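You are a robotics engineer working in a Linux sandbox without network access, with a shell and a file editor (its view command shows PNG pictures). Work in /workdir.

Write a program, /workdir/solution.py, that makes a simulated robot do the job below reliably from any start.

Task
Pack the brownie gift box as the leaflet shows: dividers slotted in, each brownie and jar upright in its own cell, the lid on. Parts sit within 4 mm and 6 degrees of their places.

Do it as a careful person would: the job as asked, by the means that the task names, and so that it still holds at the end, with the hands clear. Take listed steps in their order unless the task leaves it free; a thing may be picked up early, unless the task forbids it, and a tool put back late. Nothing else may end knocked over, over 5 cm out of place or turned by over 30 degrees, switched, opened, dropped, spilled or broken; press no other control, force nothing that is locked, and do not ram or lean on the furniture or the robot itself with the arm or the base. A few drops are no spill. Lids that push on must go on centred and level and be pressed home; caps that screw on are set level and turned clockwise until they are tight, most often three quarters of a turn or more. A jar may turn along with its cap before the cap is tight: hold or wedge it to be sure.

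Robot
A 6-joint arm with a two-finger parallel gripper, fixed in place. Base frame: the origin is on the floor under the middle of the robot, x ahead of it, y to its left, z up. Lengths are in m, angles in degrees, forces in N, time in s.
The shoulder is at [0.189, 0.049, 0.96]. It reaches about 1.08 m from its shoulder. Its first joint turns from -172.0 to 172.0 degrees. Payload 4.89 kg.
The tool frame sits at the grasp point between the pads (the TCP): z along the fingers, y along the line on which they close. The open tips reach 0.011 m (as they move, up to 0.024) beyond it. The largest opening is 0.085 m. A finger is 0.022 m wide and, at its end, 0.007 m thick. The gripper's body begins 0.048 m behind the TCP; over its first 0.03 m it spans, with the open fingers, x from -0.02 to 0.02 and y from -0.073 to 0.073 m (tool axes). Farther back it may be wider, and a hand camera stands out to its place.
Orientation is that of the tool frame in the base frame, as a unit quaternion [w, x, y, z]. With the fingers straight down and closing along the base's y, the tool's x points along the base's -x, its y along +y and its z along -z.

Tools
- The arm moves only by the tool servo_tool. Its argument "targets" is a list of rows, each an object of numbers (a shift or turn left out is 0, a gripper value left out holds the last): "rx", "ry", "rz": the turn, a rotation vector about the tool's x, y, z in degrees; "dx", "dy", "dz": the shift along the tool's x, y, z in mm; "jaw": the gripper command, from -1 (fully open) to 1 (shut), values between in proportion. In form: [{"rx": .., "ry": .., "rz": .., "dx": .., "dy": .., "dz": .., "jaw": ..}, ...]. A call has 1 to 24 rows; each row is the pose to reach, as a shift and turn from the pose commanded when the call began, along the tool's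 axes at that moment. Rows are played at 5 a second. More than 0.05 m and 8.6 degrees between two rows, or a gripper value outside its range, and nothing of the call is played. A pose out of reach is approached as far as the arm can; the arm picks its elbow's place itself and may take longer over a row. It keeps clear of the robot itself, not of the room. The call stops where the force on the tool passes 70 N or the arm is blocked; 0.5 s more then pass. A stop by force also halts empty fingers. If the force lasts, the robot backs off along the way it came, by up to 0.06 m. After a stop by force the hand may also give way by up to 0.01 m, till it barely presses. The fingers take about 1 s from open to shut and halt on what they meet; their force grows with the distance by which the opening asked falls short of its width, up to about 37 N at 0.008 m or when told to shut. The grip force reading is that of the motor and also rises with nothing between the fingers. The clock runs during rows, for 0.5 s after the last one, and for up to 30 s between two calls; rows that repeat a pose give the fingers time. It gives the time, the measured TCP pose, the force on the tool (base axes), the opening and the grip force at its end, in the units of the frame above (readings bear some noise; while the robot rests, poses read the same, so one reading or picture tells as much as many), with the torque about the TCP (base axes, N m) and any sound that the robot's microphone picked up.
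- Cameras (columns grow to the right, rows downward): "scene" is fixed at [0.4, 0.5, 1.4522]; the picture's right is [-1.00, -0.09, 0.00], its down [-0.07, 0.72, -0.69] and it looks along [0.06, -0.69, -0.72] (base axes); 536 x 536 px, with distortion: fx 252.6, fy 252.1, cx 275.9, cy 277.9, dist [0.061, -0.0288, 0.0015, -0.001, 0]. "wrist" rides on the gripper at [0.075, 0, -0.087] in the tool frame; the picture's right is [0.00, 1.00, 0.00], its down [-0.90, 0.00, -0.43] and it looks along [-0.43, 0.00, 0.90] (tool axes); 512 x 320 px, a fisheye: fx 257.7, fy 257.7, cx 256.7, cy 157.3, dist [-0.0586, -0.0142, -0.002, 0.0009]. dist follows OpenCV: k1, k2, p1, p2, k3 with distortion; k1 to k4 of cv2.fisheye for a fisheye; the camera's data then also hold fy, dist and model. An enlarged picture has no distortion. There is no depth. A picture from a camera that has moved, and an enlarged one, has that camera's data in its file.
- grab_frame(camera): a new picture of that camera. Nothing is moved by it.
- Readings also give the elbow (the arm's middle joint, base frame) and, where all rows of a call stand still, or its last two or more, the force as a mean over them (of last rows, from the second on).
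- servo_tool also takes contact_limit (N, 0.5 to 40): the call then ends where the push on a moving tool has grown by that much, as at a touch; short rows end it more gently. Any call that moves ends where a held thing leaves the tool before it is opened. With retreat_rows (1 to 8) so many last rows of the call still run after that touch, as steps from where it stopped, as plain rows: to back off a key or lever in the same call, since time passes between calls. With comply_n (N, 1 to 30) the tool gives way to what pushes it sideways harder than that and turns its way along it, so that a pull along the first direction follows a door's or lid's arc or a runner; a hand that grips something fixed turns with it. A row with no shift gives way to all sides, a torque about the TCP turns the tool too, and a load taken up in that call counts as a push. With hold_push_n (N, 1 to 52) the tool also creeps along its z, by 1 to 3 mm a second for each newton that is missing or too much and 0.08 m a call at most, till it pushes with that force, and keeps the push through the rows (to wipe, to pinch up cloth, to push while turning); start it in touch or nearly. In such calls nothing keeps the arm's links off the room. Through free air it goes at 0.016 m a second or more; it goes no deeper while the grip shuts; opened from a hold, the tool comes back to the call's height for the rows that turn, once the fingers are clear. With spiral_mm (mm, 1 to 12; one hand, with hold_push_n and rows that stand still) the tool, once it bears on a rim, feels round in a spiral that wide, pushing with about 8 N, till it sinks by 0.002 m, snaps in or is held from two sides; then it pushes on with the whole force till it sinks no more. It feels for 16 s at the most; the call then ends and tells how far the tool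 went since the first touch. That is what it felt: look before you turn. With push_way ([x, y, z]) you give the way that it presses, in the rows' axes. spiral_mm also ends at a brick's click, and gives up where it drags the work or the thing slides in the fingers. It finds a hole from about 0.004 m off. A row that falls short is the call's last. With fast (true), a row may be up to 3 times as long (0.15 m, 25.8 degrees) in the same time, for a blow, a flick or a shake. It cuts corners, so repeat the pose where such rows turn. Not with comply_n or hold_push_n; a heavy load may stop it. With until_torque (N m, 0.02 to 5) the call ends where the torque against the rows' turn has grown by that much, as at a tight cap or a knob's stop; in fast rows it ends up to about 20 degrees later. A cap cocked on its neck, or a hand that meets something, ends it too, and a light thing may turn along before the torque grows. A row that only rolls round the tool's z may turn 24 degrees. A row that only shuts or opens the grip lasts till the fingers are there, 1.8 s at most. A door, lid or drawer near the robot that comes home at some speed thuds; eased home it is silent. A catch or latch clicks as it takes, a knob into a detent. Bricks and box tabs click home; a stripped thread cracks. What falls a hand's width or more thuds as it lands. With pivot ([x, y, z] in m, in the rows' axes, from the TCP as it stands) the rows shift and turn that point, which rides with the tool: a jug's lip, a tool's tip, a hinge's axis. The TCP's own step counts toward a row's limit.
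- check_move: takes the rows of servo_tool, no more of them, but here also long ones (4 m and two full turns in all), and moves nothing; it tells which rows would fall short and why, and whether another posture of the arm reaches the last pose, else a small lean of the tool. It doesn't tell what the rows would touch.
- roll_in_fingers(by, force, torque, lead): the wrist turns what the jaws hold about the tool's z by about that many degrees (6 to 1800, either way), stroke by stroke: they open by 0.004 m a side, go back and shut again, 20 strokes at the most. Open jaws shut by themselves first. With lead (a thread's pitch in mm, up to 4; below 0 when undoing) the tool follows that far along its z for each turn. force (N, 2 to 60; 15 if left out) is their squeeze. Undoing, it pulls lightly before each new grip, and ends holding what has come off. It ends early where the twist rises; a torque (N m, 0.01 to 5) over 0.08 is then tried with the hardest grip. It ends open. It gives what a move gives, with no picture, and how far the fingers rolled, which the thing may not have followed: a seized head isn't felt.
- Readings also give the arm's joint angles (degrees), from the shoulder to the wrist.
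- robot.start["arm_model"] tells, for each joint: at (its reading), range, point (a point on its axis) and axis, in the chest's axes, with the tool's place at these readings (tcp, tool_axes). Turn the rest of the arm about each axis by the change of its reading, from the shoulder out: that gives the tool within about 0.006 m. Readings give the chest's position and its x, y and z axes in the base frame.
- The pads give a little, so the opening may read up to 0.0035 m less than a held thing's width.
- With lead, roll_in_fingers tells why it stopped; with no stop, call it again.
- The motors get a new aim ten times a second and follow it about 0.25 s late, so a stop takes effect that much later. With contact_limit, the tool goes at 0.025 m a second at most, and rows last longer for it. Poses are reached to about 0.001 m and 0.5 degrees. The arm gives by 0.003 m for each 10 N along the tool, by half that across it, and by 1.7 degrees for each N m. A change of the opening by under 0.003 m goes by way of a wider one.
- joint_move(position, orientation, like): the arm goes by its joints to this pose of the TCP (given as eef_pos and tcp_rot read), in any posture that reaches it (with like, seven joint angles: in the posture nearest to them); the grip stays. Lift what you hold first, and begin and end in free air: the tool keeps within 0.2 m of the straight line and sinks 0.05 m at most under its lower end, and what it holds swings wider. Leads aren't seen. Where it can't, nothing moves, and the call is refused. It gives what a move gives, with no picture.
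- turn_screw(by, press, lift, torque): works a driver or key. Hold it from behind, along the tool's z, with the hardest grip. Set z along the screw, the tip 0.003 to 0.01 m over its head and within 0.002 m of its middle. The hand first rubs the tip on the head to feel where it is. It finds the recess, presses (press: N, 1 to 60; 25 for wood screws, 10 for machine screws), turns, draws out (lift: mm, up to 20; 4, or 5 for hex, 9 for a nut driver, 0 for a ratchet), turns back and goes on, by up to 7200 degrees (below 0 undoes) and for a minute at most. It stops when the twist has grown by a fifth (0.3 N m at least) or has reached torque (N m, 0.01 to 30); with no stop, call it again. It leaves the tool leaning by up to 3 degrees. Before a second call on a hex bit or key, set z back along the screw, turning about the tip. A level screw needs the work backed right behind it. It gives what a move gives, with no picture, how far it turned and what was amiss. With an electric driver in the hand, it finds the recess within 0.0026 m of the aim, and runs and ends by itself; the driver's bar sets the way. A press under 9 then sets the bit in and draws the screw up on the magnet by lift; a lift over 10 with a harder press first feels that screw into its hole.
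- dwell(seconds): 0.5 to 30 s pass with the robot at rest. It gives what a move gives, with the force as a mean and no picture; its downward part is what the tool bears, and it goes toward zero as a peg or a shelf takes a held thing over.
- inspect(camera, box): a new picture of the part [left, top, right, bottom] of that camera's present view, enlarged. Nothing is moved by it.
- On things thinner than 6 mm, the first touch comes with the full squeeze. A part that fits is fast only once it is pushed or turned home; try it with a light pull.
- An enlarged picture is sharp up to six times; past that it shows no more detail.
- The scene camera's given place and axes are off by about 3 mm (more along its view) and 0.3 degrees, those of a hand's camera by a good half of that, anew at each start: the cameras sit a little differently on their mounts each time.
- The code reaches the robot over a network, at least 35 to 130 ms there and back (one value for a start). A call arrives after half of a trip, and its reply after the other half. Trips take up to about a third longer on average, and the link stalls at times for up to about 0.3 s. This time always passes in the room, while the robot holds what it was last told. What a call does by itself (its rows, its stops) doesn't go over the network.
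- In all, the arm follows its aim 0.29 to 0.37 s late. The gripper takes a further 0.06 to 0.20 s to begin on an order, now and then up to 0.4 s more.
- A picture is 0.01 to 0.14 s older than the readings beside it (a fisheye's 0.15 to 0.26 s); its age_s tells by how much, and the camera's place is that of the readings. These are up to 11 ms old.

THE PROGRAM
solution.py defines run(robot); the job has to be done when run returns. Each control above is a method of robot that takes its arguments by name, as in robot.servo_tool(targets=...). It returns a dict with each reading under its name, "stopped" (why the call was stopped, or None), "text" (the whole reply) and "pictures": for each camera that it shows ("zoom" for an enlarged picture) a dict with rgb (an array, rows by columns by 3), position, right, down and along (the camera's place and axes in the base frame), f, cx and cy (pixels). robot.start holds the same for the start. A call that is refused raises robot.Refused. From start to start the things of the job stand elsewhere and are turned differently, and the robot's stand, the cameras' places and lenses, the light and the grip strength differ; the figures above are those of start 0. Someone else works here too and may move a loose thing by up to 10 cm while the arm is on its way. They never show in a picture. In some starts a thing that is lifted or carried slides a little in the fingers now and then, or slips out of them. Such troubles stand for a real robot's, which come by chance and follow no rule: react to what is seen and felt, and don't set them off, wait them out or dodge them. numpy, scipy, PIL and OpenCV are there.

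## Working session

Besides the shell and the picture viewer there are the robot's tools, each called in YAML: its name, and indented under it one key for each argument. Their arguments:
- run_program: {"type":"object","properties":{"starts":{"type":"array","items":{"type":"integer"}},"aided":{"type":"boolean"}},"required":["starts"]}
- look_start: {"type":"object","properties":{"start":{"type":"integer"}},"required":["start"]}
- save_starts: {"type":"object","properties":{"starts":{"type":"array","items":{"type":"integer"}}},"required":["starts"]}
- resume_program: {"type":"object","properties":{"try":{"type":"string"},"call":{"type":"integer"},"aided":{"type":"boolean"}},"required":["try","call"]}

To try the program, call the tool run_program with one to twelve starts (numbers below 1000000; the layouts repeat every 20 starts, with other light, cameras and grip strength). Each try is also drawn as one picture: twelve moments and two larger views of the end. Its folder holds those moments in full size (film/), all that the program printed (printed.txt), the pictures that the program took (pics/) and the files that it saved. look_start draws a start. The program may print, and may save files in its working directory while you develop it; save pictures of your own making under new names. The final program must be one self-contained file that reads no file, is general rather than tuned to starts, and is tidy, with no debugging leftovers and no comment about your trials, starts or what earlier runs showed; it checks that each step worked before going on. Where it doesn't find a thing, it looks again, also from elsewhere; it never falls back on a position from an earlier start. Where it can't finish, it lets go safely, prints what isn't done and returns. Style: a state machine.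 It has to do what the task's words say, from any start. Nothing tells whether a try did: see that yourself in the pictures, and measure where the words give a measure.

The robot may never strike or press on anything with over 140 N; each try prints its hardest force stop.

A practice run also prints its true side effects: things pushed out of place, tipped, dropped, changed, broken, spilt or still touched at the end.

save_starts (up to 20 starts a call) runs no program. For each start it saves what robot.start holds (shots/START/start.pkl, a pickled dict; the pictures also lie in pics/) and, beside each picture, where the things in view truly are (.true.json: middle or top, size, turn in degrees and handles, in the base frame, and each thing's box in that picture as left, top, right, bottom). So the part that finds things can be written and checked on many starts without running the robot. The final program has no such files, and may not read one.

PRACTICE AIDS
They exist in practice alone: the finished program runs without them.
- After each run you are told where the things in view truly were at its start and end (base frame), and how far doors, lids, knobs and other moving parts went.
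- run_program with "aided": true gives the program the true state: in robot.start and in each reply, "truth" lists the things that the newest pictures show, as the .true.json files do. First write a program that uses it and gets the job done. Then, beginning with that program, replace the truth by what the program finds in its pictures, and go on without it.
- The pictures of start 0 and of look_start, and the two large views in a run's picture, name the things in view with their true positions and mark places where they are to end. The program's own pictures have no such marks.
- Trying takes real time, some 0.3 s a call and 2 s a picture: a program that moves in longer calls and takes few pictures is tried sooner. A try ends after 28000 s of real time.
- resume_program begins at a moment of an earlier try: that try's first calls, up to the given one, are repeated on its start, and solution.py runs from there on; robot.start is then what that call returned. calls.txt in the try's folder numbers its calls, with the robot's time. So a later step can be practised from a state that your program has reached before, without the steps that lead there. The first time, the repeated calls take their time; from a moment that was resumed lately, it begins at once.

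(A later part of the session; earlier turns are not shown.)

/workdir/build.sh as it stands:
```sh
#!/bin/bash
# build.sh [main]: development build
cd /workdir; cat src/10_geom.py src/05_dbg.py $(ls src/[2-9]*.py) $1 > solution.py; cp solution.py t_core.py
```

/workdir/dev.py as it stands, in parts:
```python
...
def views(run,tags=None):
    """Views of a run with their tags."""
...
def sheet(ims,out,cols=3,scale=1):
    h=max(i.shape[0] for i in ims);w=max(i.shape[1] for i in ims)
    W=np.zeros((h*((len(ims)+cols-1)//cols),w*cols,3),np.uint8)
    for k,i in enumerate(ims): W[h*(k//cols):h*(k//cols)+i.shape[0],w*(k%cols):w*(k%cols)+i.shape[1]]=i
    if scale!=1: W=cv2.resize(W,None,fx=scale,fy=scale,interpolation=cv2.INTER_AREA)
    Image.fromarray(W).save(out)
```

```bash
cd /workdir && cat src/60_parts.py src/65_find.py src/70_bench.py src/75_grasp.py
```

```text
# ---------------------------------------------------------------- the parts
# The box frame lies in the middle of the rim: x across the box, away from the robot, y along it.

TABLE_HEIGHT = 0.74
RIM_HEIGHT = 46 * MM
BOX_HALF = np.array([82.5, 107.5]) * MM
BOX_INNER = np.array([73.5, 98.5]) * MM
BOX_DEPTH = 38 * MM
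PITCH = 50 * MM
SLOT_WIDTH, SLOT_DEPTH = 4 * MM, 5.5 * MM


def box_outline(slots):
    outline = Outline()
    for axis, side in itertools.product((0, 1), (1, -1)):
        out, along = np.eye(3)[axis] * side, np.eye(3)[1 - axis]
        outer, inner, length = BOX_HALF[axis], BOX_INNER[axis], BOX_HALF[1 - axis] - 6 * MM
        outline.line(out * outer - along * length, out * outer + along * length, 24, out, 1, "rim")
        cells = 4 - axis
        for middle in (np.arange(cells) - (cells - 1) / 2) * PITCH:
            outline.line(out * inner + along * (middle - 18 * MM), out * inner + along * (middle + 18 * MM),
                         5, -out, 1, "rim", face=-out)
        for middle in (np.arange(cells - 1) - (cells - 2) / 2) * PITCH * slots:
            for wall in (1, -1) * slots:
                at = along * (middle + wall * SLOT_WIDTH / 2)
                outline.line(at + out * (inner + MM), at + out * (inner + SLOT_DEPTH - MM), 3,
                             -along * wall, 1, "slot")
    return outline

# A loose part's frame lies in the middle of its top face.
LEAFLET_WIDTH, LEAFLET_HEIGHT, LEAFLET_LEAN = 0.42, 0.30, 30
RACK_HALF, RACK_HEIGHT = np.array([55, 84]) * MM, 18 * MM
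RACK_PLACES = [("long", 72 * MM), ("long", 36 * MM), ("short", 0), ("short", -36 * MM), ("short", -72 * MM)]
DIVIDER_LENGTH = {"long": 206 * MM, "short": 156 * MM}
DIVIDER_HEIGHT, DIVIDER_THICKNESS, DIVIDER_TOP = 35 * MM, 3 * MM, 40 * MM
LID_HALF, LID_BORDER, LID_HEIGHT = np.array([85.5, 110.5]) * MM, 19 * MM, 18 * MM
BROWNIE_WIDTH, BROWNIE_HEIGHT = 41 * MM, 30 * MM
JAR_WIDTH, JAR_HEIGHT = 39 * MM, 34 * MM
WHITE_OVER_TABLE = np.array([0.10, 0.08])
HUES = {"raspberry": 15, "toffee": -45, "jar": -76, "pistachio": -100}


def leaflet_outline():
    outline, half = Outline(), LEAFLET_WIDTH / 2
    slope = turn(y=LEAFLET_LEAN)[:3, 2]
    outline.line((0, -half, 0), (0, half, 0), 30, (-1, 0, 0))
    for side in (1, -1):
        foot = np.array([0, side * half, 0])
        outline.line(foot, foot + slope * LEAFLET_HEIGHT / 2, 20, (0, side, 0))
    return outline


def divider_outline(kind):
    half, skin = DIVIDER_LENGTH[kind] / 2, DIVIDER_THICKNESS / 2
    outline = Outline()
    for side in (1, -1):
        for start in np.arange(-2, 2) * PITCH:
            a, b = np.clip([start + 6 * MM, start + PITCH - 6 * MM], 2 * MM - half, half - 2 * MM)
            outline.line((a, side * skin, 0), (b, side * skin, 0), 8, (0, side, 0), tag="top")
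        outline.line((side * half, -skin / 2, 0), (side * half, skin / 2, 0), 3, (side, 0, 0), tag="end")
    return outline


def lid_outline():
    outline = Outline().rectangle(LID_HALF, 0, 20, tag="top").rectangle(LID_HALF - LID_BORDER, 0, 16, 1, "top")
    return outline.rectangle(LID_HALF, -LID_HEIGHT, 12, tag="foot", sides=True)


def sweet_outline(round_):
    if round_:
        return Outline().circle(JAR_WIDTH / 2, 0, "top").circle(JAR_WIDTH / 2, -JAR_HEIGHT, "foot", True)
    half = np.full(2, BROWNIE_WIDTH / 2)
    outline = Outline().rectangle(half, 0, 7, tag="top").rectangle(half, -BROWNIE_HEIGHT, 5, tag="foot", sides=True)
    for (out, along), side in itertools.product(SIDES, (1, -1)):
        corner = (out + side * along) * BROWNIE_WIDTH / 2
        outline.line(corner - 5 * MM * UP, corner - 27 * MM * UP, 3, side * along, tag="foot", face=out)
    return outline


def divider_block(kind):
    half = np.array([DIVIDER_LENGTH[kind], DIVIDER_THICKNESS]) / 2
    return Block.between((*-half, -DIVIDER_HEIGHT), (*half, 0))


# ---------------------------------------------------------------- finding things

def tints(image):
    """Red and blue against green, from log colours: these do not change with shade."""
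    return image[..., ::2] - image[..., 1:2]


def along_lines(image, lines, yaw, chart):
    return cv2.filter2D(image.astype(np.float32), -1, line_kernel(lines, yaw, chart.step),
                        borderType=cv2.BORDER_CONSTANT)


def find_box(views, chart, yaws, count=1):
    """The places that best match the box's bright rim: (score, pose)."""
    scores = 0
    for view in views:
        image, valid = view.flatten(chart)
        band = rectangle_scores(image.mean(2), valid, chart, (BOX_HALF + BOX_INNER) / 2, 9 * MM, 0.15, yaws)
        scores = scores + np.maximum(band, 0)
    return peaks(scores, chart, yaws, 0.1, count)


def find_white(view, table):
    """The tint that white has in this light, judged from the green table around the box."""
    image, valid = view.flatten(Chart(table, (-0.2, 0.2), (-0.45, 0.45), 4 * MM))
    found = tints(image)[valid]
    rank = np.argsort(found[:, 0])
    return np.median(found[rank[len(rank) // 10:len(rank) // 3]], 0) + WHITE_OVER_TABLE


def bare_table(views, chart, white):
    """1 where the chart shows the table's green, -1 where it shows something else."""
    total = 0
    for view in views:
        image, valid = view.flatten(chart)
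        red = tints(cv2.blur(image, (3, 3)))[..., 0] - white[0]
        total = total + np.clip(-1 - red / (WHITE_OVER_TABLE[0] / 2), -1, 1) * valid
    return np.clip(total, -1, 1)


def find_side_walls(views, table, white):
    """Blocks for whatever stands beyond the table's ends, as far as these are in view."""
    chart = Chart(table, (-0.18, 0.18), (-0.8, 0.8), 2 * MM)
    green = bare_table(views, chart, white)
    y = chart.local[0, :, 1][(green > 0).mean(0) > 0.15]
    return [Block.between((-0.2, end, -0.1), (1, end + side, 1), table)
            for end, side in ((y.min(), -1), (y.max(), 1))]


def find_leaflet(views, table, white):
    chart, yaws = Chart(table, (0.05, 0.5), (-0.6, 0.5), 4 * MM), np.arange(-30, 31, 2.0)
    green, half = bare_table(views, chart, white), LEAFLET_WIDTH / 2
    lines = [((x, -half), (x, half), weight) for x, weight in ((-0.01, 0.3), (0.01, -0.2), (0.04, -0.2))]
    lines += [((0, side * (half + gap)), (0.03, side * (half + gap)), weight)
              for side in (1, -1) for gap, weight in ((0.015, 0.075), (-0.01, -0.075))]
    score, place = peaks(np.array([along_lines(green, lines, yaw, chart) for yaw in yaws]), chart, yaws, 0.1, 1)[0]
    return Fit(views, leaflet_outline(), place, (15, 15, 0.1, 0.01, 0.01, 3), (8, 4, 2)).pose if score > 0.4 else None


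def find_rack(views, area, white, places):
    """The rack's frame (at the dividers' tops), given the places that still hold a divider."""
    chart, yaws = Chart(area @ shift(z=DIVIDER_TOP), (-0.3, 0.3), (-0.3, 0.3), 2 * MM), np.arange(-180, 180, 2.0)
    gold, count = 0, 0
    for view in views:
        image, valid = view.flatten(chart)
        gold = gold + np.clip((white[1] - tints(image)[..., 1]) / 0.5, 0, 1) * valid
        count = count + valid
    gold, lines = gold / np.maximum(count, 1), []
    for kind, y in places:
        half = DIVIDER_LENGTH[kind] / 2
        lines += [((-half, y), (half, y), 1)] + [((-half, y + gap), (half, y + gap), -0.3) for gap in (-0.018, 0.018)]
        for side, (gap, weight) in itertools.product((1, -1), ((-0.012, 0.2), (0.012, -0.2))):
            lines.append(((side * half, y), (side * (half + gap), y), weight))
    scores = np.array([along_lines(gold, lines, yaw, chart) for yaw in yaws]) / len(places)
    return peaks(scores, chart, yaws, 0.1, 1)[0]


def find_lid(views, area, white, blocks, span=0.3):
    chart, yaws = Chart(area, (-span, span), (-span, span), 3 * MM), np.arange(-90, 90, 3.0)
    scores = 0
    for view in views:
        image, valid = view.flatten(chart)
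        valid &= view.sees(chart.points, blocks)
        band = rectangle_scores(tints(image)[..., 0], valid, chart, LID_HALF - LID_BORDER / 2, LID_BORDER, 0.25, yaws)
        scores = np.maximum(scores, band)
    return peaks(scores, chart, yaws, 0.1, 1)[0]


def sweet_shapes(view, chart, blocks):
    """Places on the chart's plane that are bordered like a brownie or a jar: (score, pose, round)."""
    chart = chart.seen_in(view)
    if chart is None:
        return []
    image, valid = view.flatten(chart)
    valid &= view.sees(chart.points, blocks)
    slope_x, slope_y = np.gradient(cv2.GaussianBlur(image, (0, 0), 0.8), axis=(0, 1))
    yaws, half, radius = np.arange(0, 90, 7.5), BROWNIE_WIDTH / 2, JAR_WIDTH / 2
    squares, arcs = [], np.zeros((4, *valid.shape))
    for yaw in yaws:
        c, s = np.cos(np.radians(yaw)), np.sin(np.radians(yaw))
        first, second = (np.sqrt(np.square(slope_x * p + slope_y * q) @ np.ones(3)) for p, q in ((c, s), (-s, c)))
        square = 1
        for side in range(4):
            edge, angle = np.tanh(np.maximum((first - second) * (-1) ** side, 0) / 0.08) * valid, yaw + 90 * side
            square = square * (0.03 + along_lines(edge, [((half, -0.017), (half, 0.017), 1)], angle, chart))
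            arcs[side] += along_lines(edge, [((radius, -MM), (radius, MM), 1 / len(yaws))], angle, chart)
        squares.append(square)
    stacks = {False: np.array(squares), True: (arcs + 0.03).prod(0, keepdims=True)}
    return [(score, place, round_) for round_, scores in stacks.items()
            for score, place in peaks(np.abs(scores) ** 0.25, chart, yaws, 0.012, 25) if score > 0.55]


def top_looks(view, place, white):
    """Hue and saturation of a sweet's top, and how strongly it is speckled."""
    grid = Chart(place, (-0.015, 0.0151), (-0.015, 0.0151), MM).points
    colours = logs(view.sample(view.project(grid)))
    red, blue = np.median(tints(colours), (0, 1)) - white
    slopes = np.reshape(np.gradient(cv2.GaussianBlur(colours[..., 1], (0, 0), 0.8)), (2, -1))
    speckle = np.sqrt(np.linalg.eigvalsh(np.cov(slopes))[0])
    return np.degrees(np.arctan2(blue, red)), np.hypot(red, blue), speckle


def sweet_kind(views, place, round_, white, blocks):
    """Names a sweet by the view in which glare bleaches it least."""
    top = apply(place, corners([0.012, 0.012, 0]))
    looks = [top_looks(view, place, white) for view in views if view.sees(top, blocks).all()]
    if not looks:
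        return None
    hue, saturation, speckle = max(looks, key=lambda look: look[1])
    kind = min(HUES, key=lambda name: abs(hue - HUES[name]))
    if not round_ and saturation < 0.3 and -92 < hue < -55 and speckle > 0.03:
        return "blondie"
    if saturation > 0.2 and abs(hue - HUES[kind]) < 18 and round_ == (kind == "jar"):
        return kind if speckle > 0.015 or round_ else None
    return None


class Sweet:
    """A brownie or a jar, with the pose of its top."""

    def __init__(self, kind, place):
        self.kind, self.pose = kind, place
        self.round = kind == "jar"
        self.width, self.height = (JAR_WIDTH, JAR_HEIGHT) if self.round else (BROWNIE_WIDTH, BROWNIE_HEIGHT)

    def block(self):
        half = self.width / 2
        return Block.between((-half, -half, -self.height), (half, half, 0), self.pose)


def find_sweets(views, chart, white, blocks):
    """The sweets that stand upright, or nearly so, with their tops near the chart's plane."""
    shapes, found = [shape for view in views for shape in sweet_shapes(view, chart, blocks)], []
    for score, place, round_ in sorted(shapes, key=lambda shape: -shape[0]):
        if any(apart(place, sweet.pose) < 32 * MM for sweet in found):
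            continue
        if sweet_kind(views, place, round_, white, blocks) is None:
            continue
        fit = Fit(views, sweet_outline(round_), place, (5, 5, 5, 8, 8, 5), (6, 4, 2.5, 1.5), blocks)
        kind = sweet_kind(views, fit.pose, round_, white, blocks)
        DBG.log('      shape', round(score, 2), kind, np.round(fit.pose[:3, 3], 3), round(fit.support(1, "top"), 2), round(fit.support(1, "foot"), 2))  # DBG
        if kind and fit.support(1, "top") > 0.55:
            found.append(Sweet(kind, fit.pose))
            found[-1].fit, found[-1].score = fit, score  # DBG
    return found


# ---------------------------------------------------------------- the work bench

class Setback(Exception):
    """A step did not work out."""


class Bench:
    """What is known of the table and the things on it, and the ways to look at them."""

    def __init__(self, robot):
        self.robot, self.arm = robot, Arm(robot)
        self.room = Room(self.arm)
        self.box = self.table = self.white = self.rack = self.lid = None
        self.racked, self.sweets = list(RACK_PLACES), []
        self.load = np.zeros((0, 3))

    def skin(self, opening=None):
        """Points on the hand and on what it carries."""
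        return np.vstack([hand_skin(self.arm.opening if opening is None else opening), self.load])

    def go(self, goal, opening=None, skip=()):
        """Takes the hand to `goal` on a clear route."""
        widest = max(self.arm.opening, opening or 0)
        route = self.room.route(self.arm.aim, goal, self.skin(widest), skip)
        if route is None:
            raise Setback("no clear way to move")
        if not self.arm.move(*route, opening=opening):
            raise Setback("a move was cut short")

    def look_at(self, target, radius, distance=0.38, slants=(20, 30, 40, 50), yaw=0):
        outward = np.degrees(np.arctan2(*(target - self.arm.kinematics.foot)[1::-1]))
        yaws = (heading(self.box) + yaw, outward + yaw)
        self.go(self.room.viewpoint(target, distance, yaws, slants, 14, self.skin(FULL_OPENING)), FULL_OPENING)
        return self.arm.look(target + corners([radius, radius, 0]))

    def rim_corners(self, margin):
        return apply(self.box, corners([*BOX_HALF + margin, 0]))

    def locate_box(self, views):
        """Finds the box in these views and confirms it from above."""
        chart = Chart(shift(z=TABLE_HEIGHT + RIM_HEIGHT), (-0.3, 1), (-0.9, 0.9), 4 * MM)
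        for _, self.box in find_box(views, chart, np.arange(-90, 90, 3.0), 2):
            if self.box[:3, 0] @ (self.box[:3, 3] - self.arm.kinematics.foot) < 0:
                self.box = self.box @ turn(z=180)
            self.go(sighting(apply(self.box, (0.04, -0.03, 0)), 0.42, heading(self.box), 22, 18), FULL_OPENING)
            view = self.arm.look(self.rim_corners(0.03))
            chart = Chart(self.box, (-0.15, 0.15), (-0.17, 0.17), 2 * MM)
            (_, place), = find_box([view], chart, np.arange(-9, 9.1, 1.5))
            fit = Fit([view], box_outline(False), place, (5, 5, 3, 0.01, 0.01, 2), (4, 3, 1.5))
            if fit.support(1) > 0.6:
                self.set_box(fit.pose)
                return True
        return False

    def set_box(self, box):
        self.box, self.table = box, box @ shift(z=-RIM_HEIGHT)
        self.room.hub = apply(box, (-0.04, 0, 0.1))
        self.room.things["table"] = [Block.between((-0.22, -1, -0.04), (1, 1, 0), self.table)]
        self.room.things["box"] = [Block.between((*-BOX_HALF, -RIM_HEIGHT), (*BOX_HALF, 0), box)]

    def map_fixtures(self, views, doubt):
        """Enters the walls and the leaflet, whose ends may be out by `doubt`."""
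        self.room.things["walls"] = find_side_walls(views, self.table, self.white)
        leaflet = find_leaflet(views, self.table, self.white)
        if leaflet is None:
            raise Setback("the leaflet is not in view")
        half = LEAFLET_WIDTH / 2 + doubt
        self.room.things["leaflet"] = [
            Block.between((0, -half, 0), (0.01, half, LEAFLET_HEIGHT), leaflet @ turn(y=LEAFLET_LEAN)),
            Block.between((0.06, -half, 0), (0.15, half, 0.09), leaflet)]

    def calibrate(self):
        """Measures the box from four sides, together with the camera's place on its mount."""
        views = []
        for yaw, slant, bearing in ((0, 3, 15), (90, 18, 18), (-90, 18, 18), (0, 30, 18)):
            self.go(sighting(self.box[:3, 3], 0.22, heading(self.box) + yaw, slant, bearing))
            views.append(self.arm.look(self.rim_corners(6 * MM)))
        spread = (5, 5, 5, 0.01, 0.01, 2)
        fit = Fit(views, box_outline(False), self.box, spread, (4, 3, 2), calibrate=True)
        fit = Fit(views, box_outline(True), fit.pose, spread, (1.5, 1, 0.7, 0.7), calibrate=True)
        DBG.log('CAL', round(fit.support(.3, 'rim'), 2), fit.support(.3, 'slot'), np.round(fit.pose[:3, 3] * 1000, 2), np.round(rotvec(fit.pose), 3), np.round(fit.correction[:3, 3] * 1000, 2), np.round(rotvec(fit.correction), 3))  # DBG
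        DBG.save('box', (fit.pose, fit.correction))  # DBG
        if fit.support(0.5) < 0.6:
            raise Setback("the box could not be measured")
        self.arm.correction = fit.correction
        self.set_box(fit.pose)

    def enter_rack(self, rack):
        self.rack = rack
        self.room.things["rack"] = [Block.between((*-RACK_HALF, -DIVIDER_TOP), (*RACK_HALF, RACK_HEIGHT - DIVIDER_TOP), rack)]
        self.room.things["dividers"] = [divider_block(kind).moved(rack @ shift(y=y)) for kind, y in self.racked]


    def enter_sweets(self, sweets):
        self.sweets = sweets
        self.room.things = {name: own for name, own in self.room.things.items() if not isinstance(name, Sweet)}
        self.room.things.update({sweet: [sweet.block()] for sweet in sweets})

    def fixtures(self):
        return self.room.blocks(skip=["table", "walls", *self.sweets])

    def survey(self):
        DBG.tag = 'survey'  # DBG
        views = [self.look_at(apply(self.table, (x, y, 0)), 0.2)
                 for x, y in ((-0.06, 0), (-0.06, -0.27), (0.17, -0.27), (0.17, 0), (0.24, 0.3), (-0.02, 0.28))]
        self.map_fixtures(views + [self.overview], 0)
        chart = Chart(self.table @ shift(z=0.034), (-0.22, 0.5), (-0.5, 0.5), 1.5 * MM)
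        self.enter_sweets(find_sweets(views, chart, self.white, self.fixtures()))
        return views


# ---------------------------------------------------------------- grasps

PAD_HALF_WIDTH = 11 * MM
SWEET_BITE = 12 * MM
HOVER = 70 * MM


def pinch(width, bite, tilt):
    """The tool in the frame of a part's top, with the pads' lowest corner `bite` below it."""
    along = PAD_HALF_WIDTH * np.sin(np.radians(tilt))
    return shift(along, 0, abs(along) - bite) @ FINGERS_DOWN @ turn(y=-tilt) @ shift(z=-tip_reach(width))


def plan_sweet_grasp(room, sweet):
    """The most upright grasp that leaves room: (top's pose with y along the closing line, tool, opening)."""
    now = swing_twist(room.arm.aim @ FINGERS_DOWN)[1]
    options = []
    for yaw, tilt, twist, roll, margin in itertools.product(
            range(0, 360, 15 if sweet.round else 90), range(-50, 51, 10), (0,) if sweet.round else (0, 12, -12, 24, -24),
            (0, 8, -8, 16, -16), (7 * MM, 4.5 * MM)):
        away = abs(wrap(heading(sweet.pose) + yaw - now))
        cost = abs(tilt) / 10 + abs(twist) / 5 + abs(roll) / 3 + (margin < 5 * MM) * 1.5 + away / 200
        options.append((cost, yaw, tilt, twist, roll, margin))
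    best = (-1.0, None)
    for cost, yaw, tilt, twist, roll, margin in sorted(options):
        top = sweet.pose @ turn(z=yaw)
        tool = top @ turn(z=twist) @ turn(x=roll) @ pinch(sweet.width, SWEET_BITE, tilt)
        opening = round(sweet.width + 2 * margin + 0.6 * MM * abs(twist) + 0.3 * MM * abs(roll), 3)
        gap = room.clearance(tool, hand_skin(opening), [sweet])
        if gap > best[0]:
            gap = min(gap, room.clearance(shift(z=HOVER) @ tool, hand_skin(opening), [sweet]))
        if gap > best[0]:
            best = (gap, (top, tool, opening))
            DBG.plan = (round(gap * 1000, 1), yaw, tilt, twist, roll, opening)  # DBG
        if best[0] > 6 * MM - cost * 0.3 * MM:
            break
    return best[1] if best[0] > 0 else None
```

```bash
cd /workdir && cat main_div.py main_sw.py dev.py truth.py
```

```text
def P(T): return f'{np.round(T[:3,3]*1000,2)} {np.round(rotvec(T),2)}'
def run(robot):
    b=Bench(robot); arm=b.arm; d=robot.start
    DBG.tag='box'
    assert b.locate_box([View(d['pictures']['scene']),View(d['pictures']['wrist'],opening=.085)])
    DBG.tag='overview'
    O=arm.look(); b.white=find_white(O,b.table); b.map_fixtures([O],.06)
    DBG.tag='cal'; b.calibrate()
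    DBG.tag='rack'
    v=b.look_at(apply(b.table,(-.02,.28,0)),.2)
    sc,R=find_rack([v],b.table@shift(0,.28),b.white,b.racked); b.enter_rack(R)
    seats=[b.box@shift(x,0,-.003)@turn(z=90) for x in (-.025,.025)]+[b.box@shift(0,y,-.003) for y in (0,-.05,.05)]
    for seat in seats:
        kind,y=b.racked[0]; top=b.rack@shift(y=y)
        if top[:3,0]@b.box[:3,0]<0: top=top@turn(z=180)
        off=.025 if kind=='long' else 0
        grasp=shift(-off,0,tip_reach(.003)-.018)@FINGERS_DOWN
        b.go(shift(z=.07)@top@grasp,.03)
        DBG.tag='predivider'
        v=arm.look(apply(top,corners([.115,.03,0])))
        f=Fit([v],divider_outline(kind),top,(4,4,.3,.01,.01,2),(4,2.5,1.2,.8)); 
        print('pre',kind,P(inv(top)@f.pose),f.support(.4,'top'),f.support(.4,'end')); top=f.pose
        arm.move(shift(z=.025)@top@grasp,opening=.016,rest=1)
        arm.move(top@grasp,contact_limit=8)
        arm.grip(0)
        held=inv(arm.tool)@top
        b.racked.pop(0); b.enter_rack(b.rack)
        arm.move(shift(z=.02)@arm.aim,shift(z=.08)@arm.aim,step=.02,rest=0)
        goal=seat@inv(held)
        b.go(shift(z=.05)@goal)
        DBG.tag='inhand'
        v=arm.look(apply(arm.tool@held,corners([.06,.03,0])+[-.04,0,0]))
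        f=Fit([v],divider_outline(kind),v.tool@held,(3,2,.01,.01,.01,1),(2,1.2,.6,.4))
        print(' held',P(inv(held)@inv(v.tool)@f.pose),round(f.support(.2,'top'),2),f.support(.2,'end'),'w',arm.opening)
        held=inv(v.tool)@f.pose; goal=seat@inv(held)
        arm.move(shift(z=.041)@goal)
        print(' above',P(inv(seat)@arm.tool@held))
        ok=arm.move(shift(z=.03)@goal,step=.002,contact_limit=5)
        print(' entry',ok,P(inv(seat)@arm.tool@held),arm.force,arm.reply['ft_torque'])
        if not ok:
            DBG.tag='stuck'; arm.look(apply(arm.tool@held,corners([.11,.03,0])))
            arm.follow([arm.aim]*3,hold_push_n=10,spiral_mm=2)
            print(' spiral',P(inv(seat)@arm.tool@held),arm.force,arm.reply['text'][-300:])
            arm.aim=arm.tool
        down=(arm.tool@held)[2,3]-seat[2,3]
        ok=arm.move(shift(z=-down-.004)@arm.aim,step=.005,contact_limit=12)
        print(' home',ok,P(inv(seat)@arm.tool@held),arm.force,arm.reply['ft_torque'])
        arm.grip(.016)
        arm.move(shift(z=.08)@arm.aim,opening=.016)
    DBG.tag='done'
    b.look_at(b.box[:3,3],.11,.25)
def P(T): return f'{np.round(T[:3,3]*1000,1)} {np.round(rotvec(T),1)}'
CELLS=[('jar',0,1),('jar',0,-1),('toffee',1,1),('toffee',0,3),('toffee',0,-3),('toffee',-1,-1),('pistachio',1,-1),('pistachio',-1,1),('raspberry',1,3),('raspberry',-1,-3),('blondie',1,-3),('blondie',-1,3)]
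def run(robot):
    import pickle
    np.set_printoptions(suppress=True)
    s0=pickle.load(open('/workdir/shots/13/start.pkl','rb'))
    now=robot.start
    robot.start=s0
    b=Bench(robot); arm=b.arm; arm.reply=now; arm.aim=arm.tool; arm.jaw=arm.opening
    box,arm.correction=pickle.load(open('/workdir/runs/009_start13/box.pkl','rb')); b.set_box(box)
    b.go(sighting(apply(b.box, (0.04, -0.03, 0)), 0.42, heading(b.box), 22, 18), FULL_OPENING)
    DBG.tag='overview'
    b.overview=O=arm.look(); b.white=find_white(O,b.table); b.map_fixtures([O],.06)
    b.survey()
    print([w.kind for w in b.sweets])
    for kind,row,col in CELLS:
        w=next(w for w in b.sweets if w.kind==kind)
        for k in range(3):
            top,tool,op=plan_sweet_grasp(b.room,w)
            b.go(shift(z=HOVER)@tool,op)
            DBG.tag='presweet'
            v=arm.look(apply(top,corners([.045,.045,.02])))
            f=Fit([v],sweet_outline(w.round),top,(5,5,5,8,8,5),(6,4,2.5,1.5,1))
            DBG.save(f'pre{v.n}',(kind,top,f.pose))
            d=inv(top)@f.pose; print(kind,DBG.plan,P(d),round(f.support(.8,'top'),2),round(f.support(.8,'foot'),2))
            w.pose=f.pose if lean(f.pose)>5 else shift(*f.pose[:3,3])@turn(z=heading(f.pose))
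            if apart(top,f.pose)<.008: break
        top,tool,op=plan_sweet_grasp(b.room,w)
        b.go(shift(z=.025)@tool,op,skip=[w])
        ok=arm.move(tool,contact_limit=8)
        arm.grip(w.width-.004)
        held=inv(arm.tool)@top
        g=arm.reply['finger_force'],arm.opening
        b.enter_sweets([q for q in b.sweets if q is not w]); b.load=w.block().moved(inv(arm.tool)).skin(.02)
        arm.move(shift(z=HOVER)@arm.aim,step=.025,rest=0)
        cell=b.box@shift(row*PITCH,col*PITCH/2,w.height-BOX_DEPTH)
        def goal_for(k):
            t=cell@turn(z=k)@inv(held)
            return shift(z=b.box[2,3]+.0015-apply(t,hand_skin(.041))[:,2].min())@t
        yaw_now=swing_twist(arm.aim@FINGERS_DOWN)[1]
        k=max(range(0,360,90),key=lambda k:min(b.room.clearance(goal_for(k),hand_skin(.05),['box']),.015)-abs(wrap(k+heading(cell)-yaw_now))*1e-5)
        b.go(shift(z=.035)@goal_for(k))
        DBG.tag='sweetinhand'
        v=arm.look(apply(arm.tool@held,corners([.03,.03,.02])-[0,0,.015]))
        f=Fit([v],sweet_outline(w.round),v.tool@held,(5,1.5,5,2,10,2),(4,2.5,1.5,1))
        DBG.save(f'hand{v.n}',(kind,v.tool@held,f.pose))
        print('  held',ok,g,P(inv(v.tool@held)@f.pose),round(f.support(.8,'top'),2),round(f.support(.8,'foot'),2))
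        held=inv(v.tool)@f.pose
        arm.move(shift(z=.024)@goal_for(k),rest=1)
        ok=arm.move(goal_for(k),contact_limit=5)
        print('  low',ok,P(inv(cell@turn(z=k))@arm.tool@held))
        arm.grip(w.width+.008); b.load=np.zeros((0,3))
        arm.move(shift(z=.06)@arm.aim,opening=.06)
        DBG.tag='placed'
        v=arm.look(apply(cell,corners([.04,.04,.01])))
        f=Fit([v],sweet_outline(w.round),cell,(2,2,1,1,1,4),(2.5,1.5,1))
        DBG.save(f'placed{v.n}',(kind,cell,f.pose))
        print('  in',P(inv(cell)@f.pose),round(f.support(.8,'top'),2))
    DBG.tag='done'
    b.look_at(b.box[:3,3],.11,.25)
    DBG.tag='lid'
    v=b.look_at(apply(b.table,(.27,.3,0)),.2)
    sc,D=find_lid([v],b.table@shift(.25,.3,LID_HEIGHT),b.white,[])
    for yaw in (0,90):
        v=b.look_at(D[:3,3],.13,.25,yaw=yaw+heading(D),slants=(35,45)); arm.look(D[:3,3]+corners([.035,.035,.02]))
import numpy as np, cv2, json, pickle, glob
from PIL import Image
def load(path):
    p=json.load(open(path[:-4]+'.json'))
    for k in ('position','right','down','along'): p[k]=np.array(p[k])
    p['rgb']=np.array(Image.open(path).convert('RGB'))
    return p
def proj(p,X):
    X=np.asarray(X,float)
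    R=np.array([p['right'],p['down'],p['along']])
    c=(X-p['position'])@R.T
    m=p.get('model')
    f=p['f'];fy=p.get('fy',f)
    if m=='fisheye':
        r=np.hypot(c[...,0],c[...,1])+1e-12;th=np.arctan2(r,c[...,2]);k=p['dist']
        td=th*(1+k[0]*th**2+k[1]*th**4+k[2]*th**6+k[3]*th**8)
        x,y=c[...,0]/r*td,c[...,1]/r*td
        x=np.where(th<1.15,x,99)
    else:
        z=np.maximum(c[...,2],1e-6)
        x,y=c[...,0]/z,c[...,1]/z
        if m=='radial':
            k1,k2,p1,p2,k3=p['dist'];r2=x*x+y*y;g=1+k1*r2+k2*r2**2+k3*r2**3
            x,y=np.where(r2<2.5,x*g+2*p1*x*y+p2*(r2+2*x*x),99),y*g+p1*(r2+2*y*y)+2*p2*x*y
    return np.stack([f*x+p['cx'],fy*y+p['cy']],-1)
def ortho(p,z,x0,x1,y0,y1,res):
    xs=np.arange(x1,x0,-res);ys=np.arange(y1,y0,-res)
    X,Y=np.meshgrid(xs,ys,indexing='ij')
    uv=proj(p,np.stack([X,Y,np.full_like(X,z)],-1)).astype(np.float32)
    return cv2.remap(p['rgb'],uv[...,0],uv[...,1],cv2.INTER_LINEAR)
def scatter(groups,out,xr,yr,size=800):
    from PIL import ImageDraw
    im=Image.new('RGB',(size,size),'white'); d=ImageDraw.Draw(im)
    cols=['red','green','blue','orange','magenta','black','cyan','brown','gray','purple','olive','teal','gold']
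    f=lambda x,y:((x-xr[0])/(xr[1]-xr[0])*size,size-(y-yr[0])/(yr[1]-yr[0])*size)
    for t in np.arange(-3,3,.2):
        d.line([f(t,yr[0]),f(t,yr[1])],fill='#ddd'); d.line([f(xr[0],t),f(xr[1],t)],fill='#ddd')
        d.text((f(t,0)[0],size-12),f'{t:.1f}',fill='black'); d.text((0,f(0,t)[1]),f'{t:.1f}',fill='black')
    for k,(n,L) in enumerate(groups.items()):
        for x,y in L: u,v=f(x,y); d.ellipse([u-2,v-2,u+2,v+2],fill=cols[k%13])
        d.text((40,10+12*k),n,fill=cols[k%13])
    im.save(out)
def views(run,tags=None):
    """Views of a run with their tags."""
    import t_core as C
    metas=[]
    with open(f'{run}/views.pkl','rb') as f:
        while True:
            try: metas.append(pickle.load(f))
            except EOFError: break
    if tags: metas=[m for m in metas if m['tag'] in tags or m['n'] in tags]
    ims={}
    for p in sorted(glob.glob(f'{run}/pics/*.png')):
        a=np.array(Image.open(p).convert('RGB')); ims[int(a.astype(int).sum())]=(a,p)
    out=[]
    for m in metas:
        if m['key'] not in ims: continue
        v=C.View(dict(m['pic'],rgb=ims[m['key']][0]),m['correction'],m['opening']); v.tag=m['tag']; v.n=m['n']; v.path=ims[m['key']][1]; v.meta=m
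        out.append(v)
    return out
def draw(v,items,scale=1,im=None):
    """items: (outline or points, pose, colour)"""
    import t_core as C
    if im is None: im=cv2.resize(v.rgb,None,fx=scale,fy=scale,interpolation=cv2.INTER_CUBIC)
    for o,P,c in items:
        pts=C.apply(P,o.points if hasattr(o,'points') else o)
        if hasattr(o,'points'):
            f=(o.faces@P[:3,:3].T*C.unit(v.eye-pts)).sum(1); pts=pts[(f>.12)|~o.faces.any(1)]
        if not len(pts): continue
        for u in (v.project(pts)+.5)*scale-.5:
            if np.abs(u).max()<5000: cv2.circle(im,(int(u[0]*16),int(u[1]*16)),14,c,-1,cv2.LINE_AA,4)
    return im
def sheet(ims,out,cols=3,scale=1):
    h=max(i.shape[0] for i in ims);w=max(i.shape[1] for i in ims)
    W=np.zeros((h*((len(ims)+cols-1)//cols),w*cols,3),np.uint8)
    for k,i in enumerate(ims): W[h*(k//cols):h*(k//cols)+i.shape[0],w*(k%cols):w*(k%cols)+i.shape[1]]=i
    if scale!=1: W=cv2.resize(W,None,fx=scale,fy=scale,interpolation=cv2.INTER_AREA)
    Image.fromarray(W).save(out)
import json,numpy as np
BOX={0:(.56,-.04,0),1:(.71,-.14,0),2:(.61,-.09,0),3:(.2974,-.425,-45),4:(.66,-.04,0),5:(.56,-.14,0),6:(.66,-.19,0),7:(.51,-.09,0),8:(.66,-.14,0),9:(.66,-.09,0),10:(.56,-.04,0),11:(.61,-.19,0),12:(.51,-.04,0),13:(.61,-.09,0),14:(.56,-.14,0),15:(.66,-.09,0),16:(.66,-.14,0),17:(.61,-.04,0),18:(.66,-.04,0),19:(.61,-.14,0)}
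def things(s):
    T={}
    for c in ('scene','wrist'):
        for t in json.load(open(f'/workdir/shots/{s%20}/pics/000_{c}.true.json'))['things']: T[(t['name'],tuple(t['centre']))]=t
    return list(T.values())
```

```bash
cd /workdir && ls runs/ && cat runs/010_start13/printed.txt | head -80 && python -c "
import dev
V=dev.views('runs/010_start13')
print([(v.n,v.tag,v.rgb.shape[:2]) for v in V])
"
```

```text
002_start6
003_start12
004_start12
005_start12
006_start19
006_start3
008_start0
008_start1
008_start13
008_start8
009_start13
010_start13
['toffee', 'toffee', 'toffee', 'jar', 'toffee', 'blondie', 'blondie', 'raspberry', 'jar', 'raspberry', 'pistachio', 'pistachio']
jar (np.float64(24.5), 0, 0, 0, 0, 0.053) [ 0.2  0.6 -1.7] [ 1.5 -4.5  0.1] 0.96 1.0
  held True (12.4, 0.0379) [-0.5 -0.1 -2.3] [ 0.1 -4.8  0. ] 1.0 1.0
  low True [ 0.1  0.2 16. ] [-0.1  0.  -0.2]
  in [-0.6 -0.6 -0.1] [-0.8 -0.2  0. ] 0.75
jar (np.float64(7.4), 285, 30, 0, 0, 0.053) [ 3.7 -0.5 -4.2] [ 1.7 -2.9 -0. ] 0.96 1.0
  held True (12.4, 0.0386) [1.4 0.  3.1] [-0.8 -0.4 -0. ] 1.0 1.0
  low False [ 0.8  0.4 30.5] [0.2 0.3 0.1]
  in [ 0.7  1.6 -0.2] [-0.2 -0.  -0. ] 0.62
toffee (np.float64(22.5), 180, 0, 0, 0, 0.055) [ 2.9 -0.6 -4.4] [-1.6 -0.9  0.9] 1.0 1.0
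  held True (16.2, 0.0411) [-0.5  0.4  3.1] [-0.  -4.1  0.4] 1.0 1.0
  low True [-0.1  0.5 23.3] [-0.1 -0.3 -0.3]
  in [ 1.1  1.2 -0.9] [ 0.4 -0.2 -0.6] 0.96
toffee (np.float64(16.4), 180, 0, 0, 0, 0.055) [ 2.4  0.6 -4.5] [-1.7  1.6 -0.4] 1.0 1.0
  held True (16.7, 0.0407) [-0.5 -0.4  2.1] [-0.3 -4.   0.1] 1.0 1.0
  low True [ 0.9 -0.3 23.7] [ 0.2 -0.5 -0.2]
  in [1.  1.8 0.6] [-0.8  0.  -0. ] 0.96
toffee (np.float64(14.7), 270, 10, 0, 0, 0.055) [ 2.1  0.1 -5. ] [ 5.5 -5.8  0.8] 1.0 1.0
  held True (16.6, 0.0408) [0.1 0.  2.2] [-0.3 -3.9  0.1] 1.0 1.0
  low True [-0.5 -0.  22.4] [-0.1 -0.5 -0. ]
  in [ 0.1  1.  -1.6] [ 0.3 -0.2 -0.6] 1.0
toffee (np.float64(19.7), 180, 0, 0, 0, 0.055) [  2.1   0.5 -10.3] [5.6 2.5 0.2] 1.0 1.0
toffee (np.float64(13.8), 0, 0, 0, 0, 0.055) [ 1.9 -0.2  0.2] [ 0.2  2.5 -0.1] 1.0 1.0
  held True (16.1, 0.0408) [-2.   0.4  1.3] [-0.3 -3.8 -0.1] 1.0 1.0
  low True [ 0.3 -0.4 22.4] [-0.2 -0.5 -0.2]
  in [ 0.4  1.1 -0.8] [ 0.8 -0.1 -0.2] 1.0
pistachio (np.float64(14.2), 270, 0, 0, 0, 0.055) [ 2.4 -0.2 -4.1] [-2.4 -5.2  0.9] 1.0 1.0
  held True (16.5, 0.0409) [-1.1  0.3 -1.9] [-0.6  3.1 -0.2] 0.5 0.45
  low True [ 0.6  0.3 20.2] [0.2 0.1 0.2]
  in [ 0.6  1.3 -0.2] [ 0.  -0.2  0.2] 0.68
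pistachio (np.float64(7.0), 270, 0, 0, 0, 0.055) [ 1.1 -0.2  2.3] [ 8.1 -3.7 -0.6] 1.0 1.0
  held True (17.2, 0.0407) [0.6 0.2 0.5] [-0.7 -4.  -0.1] 1.0 1.0
  low True [ 0.3 -0.7 23.4] [ 0.1 -0.3 -0. ]
  in [ 0.3 -0.8  0.2] [ 0.2 -0.3 -1.1] 0.64
raspberry (np.float64(22.2), 270, 0, 0, 0, 0.055) [ 1.9 -0.9 -4.1] [-1.7 -0.3  1.1] 1.0 1.0
  held True (16.2, 0.0409) [-0.6 -0.6 -0.6] [ -0.2 -11.    0.2] 0.67 0.36
  low True [ 0.8  0.3 22.3] [ 0.2 -0.2  0.2]
  in [1.4 1.5 0.5] [-0.2 -0.1  0.2] 0.57
raspberry (np.float64(16.7), 270, 0, 0, 0, 0.055) [ 0.8  0.3 -4.9] [1.3 1.9 0.9] 1.0 1.0
  held True (16.7, 0.0406) [0.2 0.2 1.3] [-0.2 -3.9 -0. ] 1.0 1.0
  low True [-0.3 -0.5 23.3] [ 0.1 -0.1 -0.1]
  in [ 0.1  1.8 -0.8] [-1.   0.1  0.1] 1.0
blondie (np.float64(16.4), 180, 10, 0, 0, 0.055) [ 2.1 -0.5 -3.5] [ 1.  -6.2 -0.9] 1.0 1.0
  held True (16.4, 0.0407) [0.5 0.9 1.3] [-0.1 -2.9  0.4] 1.0 0.55
  low True [ 0.1 -0.2 21.4] [ 0.2 -0.2  0.1]
  in [ 0.2 -0.9 -1.8] [ 1.   0.2 -0.1] 1.0
blondie (np.float64(13.9), 180, 30, 0, 0, 0.055) [ 2.6 -0.9 -0.7] [-0.7 -1.3  2.6] 1.0 0.64
  held True (16.2, 0.0407) [0.1 0.9 0.9] [-0.3 -2.3  0.1] 1.0 0.55
  low True [-0.1  0.2 21.3] [0.1 0.  0. ]
  in [-0.  -1.1 -0.1] [ 0.3 -0.5  0.8] 0.68
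Traceback (most recent call last):
  File "solution.py", line 1162, in run
    v=b.look_at(D[:3,3],.13,.25,yaw=yaw+heading(D),slants=(35,45)); arm.look(D[:3,3]+corners([.035,.035,.02]))
  File "solution.py", line 980, in look_at
    self.go(self.room.viewpoint(target, distance, yaws, slants, 14, self.skin(FULL_OPENING)), FULL_OPENING)
    ~~~~~~~^^^^^^^^^^^^^^^^^^^^^^^^^^^^^^^^^^^^^^^^^^^^^^^^^^^^^^^^^^^^^^^^^^^^^^^^^^^^^^^^^^^^^^^^^^^^^^^^
  File "solution.py", line 973, in go
    raise Setback("no clear way to move")
<run_path>.Setback: no clear way to move
[(1, 'overview', (320, 512)), (2, 'survey', (512, 512)), (3, 'survey', (512, 512)), (4, 'survey', (512, 512)), (5, 'survey', (512, 512)), (6, 'survey', (512, 512)), (7, 'survey', (512, 512)), (8, 'presweet', (512, 512)), (9, 'sweetinhand', (512, 512)), (10, 'placed', (512, 512)), (11, 'presweet', (512, 512)), (12, 'sweetinhand', (512, 512)), (13, 'placed', (512, 512)), (14, 'presweet', (512, 512)), (15, 'sweetinhand', (512, 512)), (16, 'placed', (512, 512)), (17, 'presweet', (512, 512)), (18, 'sweetinhand', (512, 512)), (19, 'placed', (512, 512)), (20, 'presweet', (512, 512)), (21, 'sweetinhand', (512, 512)), (22, 'placed', (512, 512)), (23, 'presweet', (512, 512)), (24, 'presweet', (512, 512)), (25, 'sweetinhand', (512, 512)), (26, 'placed', (512, 512)), (27, 'presweet', (512, 512)), (28, 'sweetinhand', (512, 512)), (29, 'placed', (512, 512)), (30, 'presweet', (512, 512)), (31, 'sweetinhand', (512, 512)), (32, 'placed', (512, 512)), (33, 'presweet', (512, 512)), (34, 'sweetinhand', (512, 512)), (35, 'placed', (512, 512)), (36, 'presweet', (512, 512)), (37, 'sweetinhand', (512, 512)), (38, 'placed', (512, 512)), (39, 'presweet', (512, 512)), (40, 'sweetinhand', (512, 512)), (41, 'placed', (512, 512)), (42, 'presweet',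 (512, 512)), (43, 'sweetinhand', (512, 512)), (44, 'placed', (512, 512)), (45, 'done', (512, 512)), (46, 'lid', (512, 512)), (47, 'lid', (512, 512)), (48, 'lid', (512, 512))]
```

View /workdir/runs/010_start13/film.png

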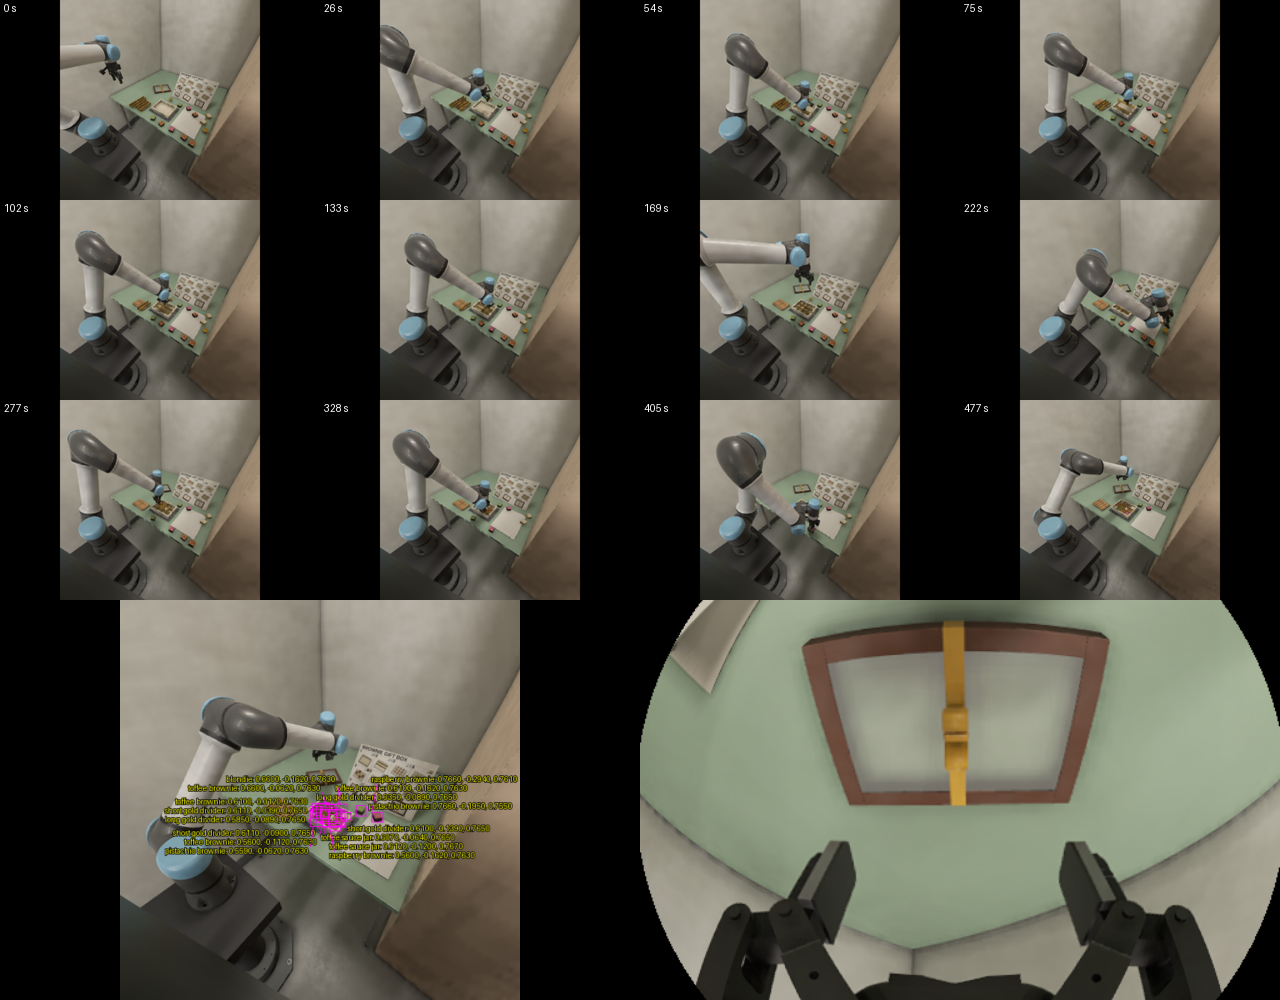

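```bash
cd /workdir && ./build.sh && python -c "
import dev
V=dev.views('runs/010_start13',[8,9,10,11,12,13])
dev.sheet([v.rgb for v in V],'v/a.png',3)
V=dev.views('runs/010_start13',[14,15,16,43,45,48])
dev.sheet([v.rgb for v in V],'v/b.png',3)
"
```

```text
(no output)
```

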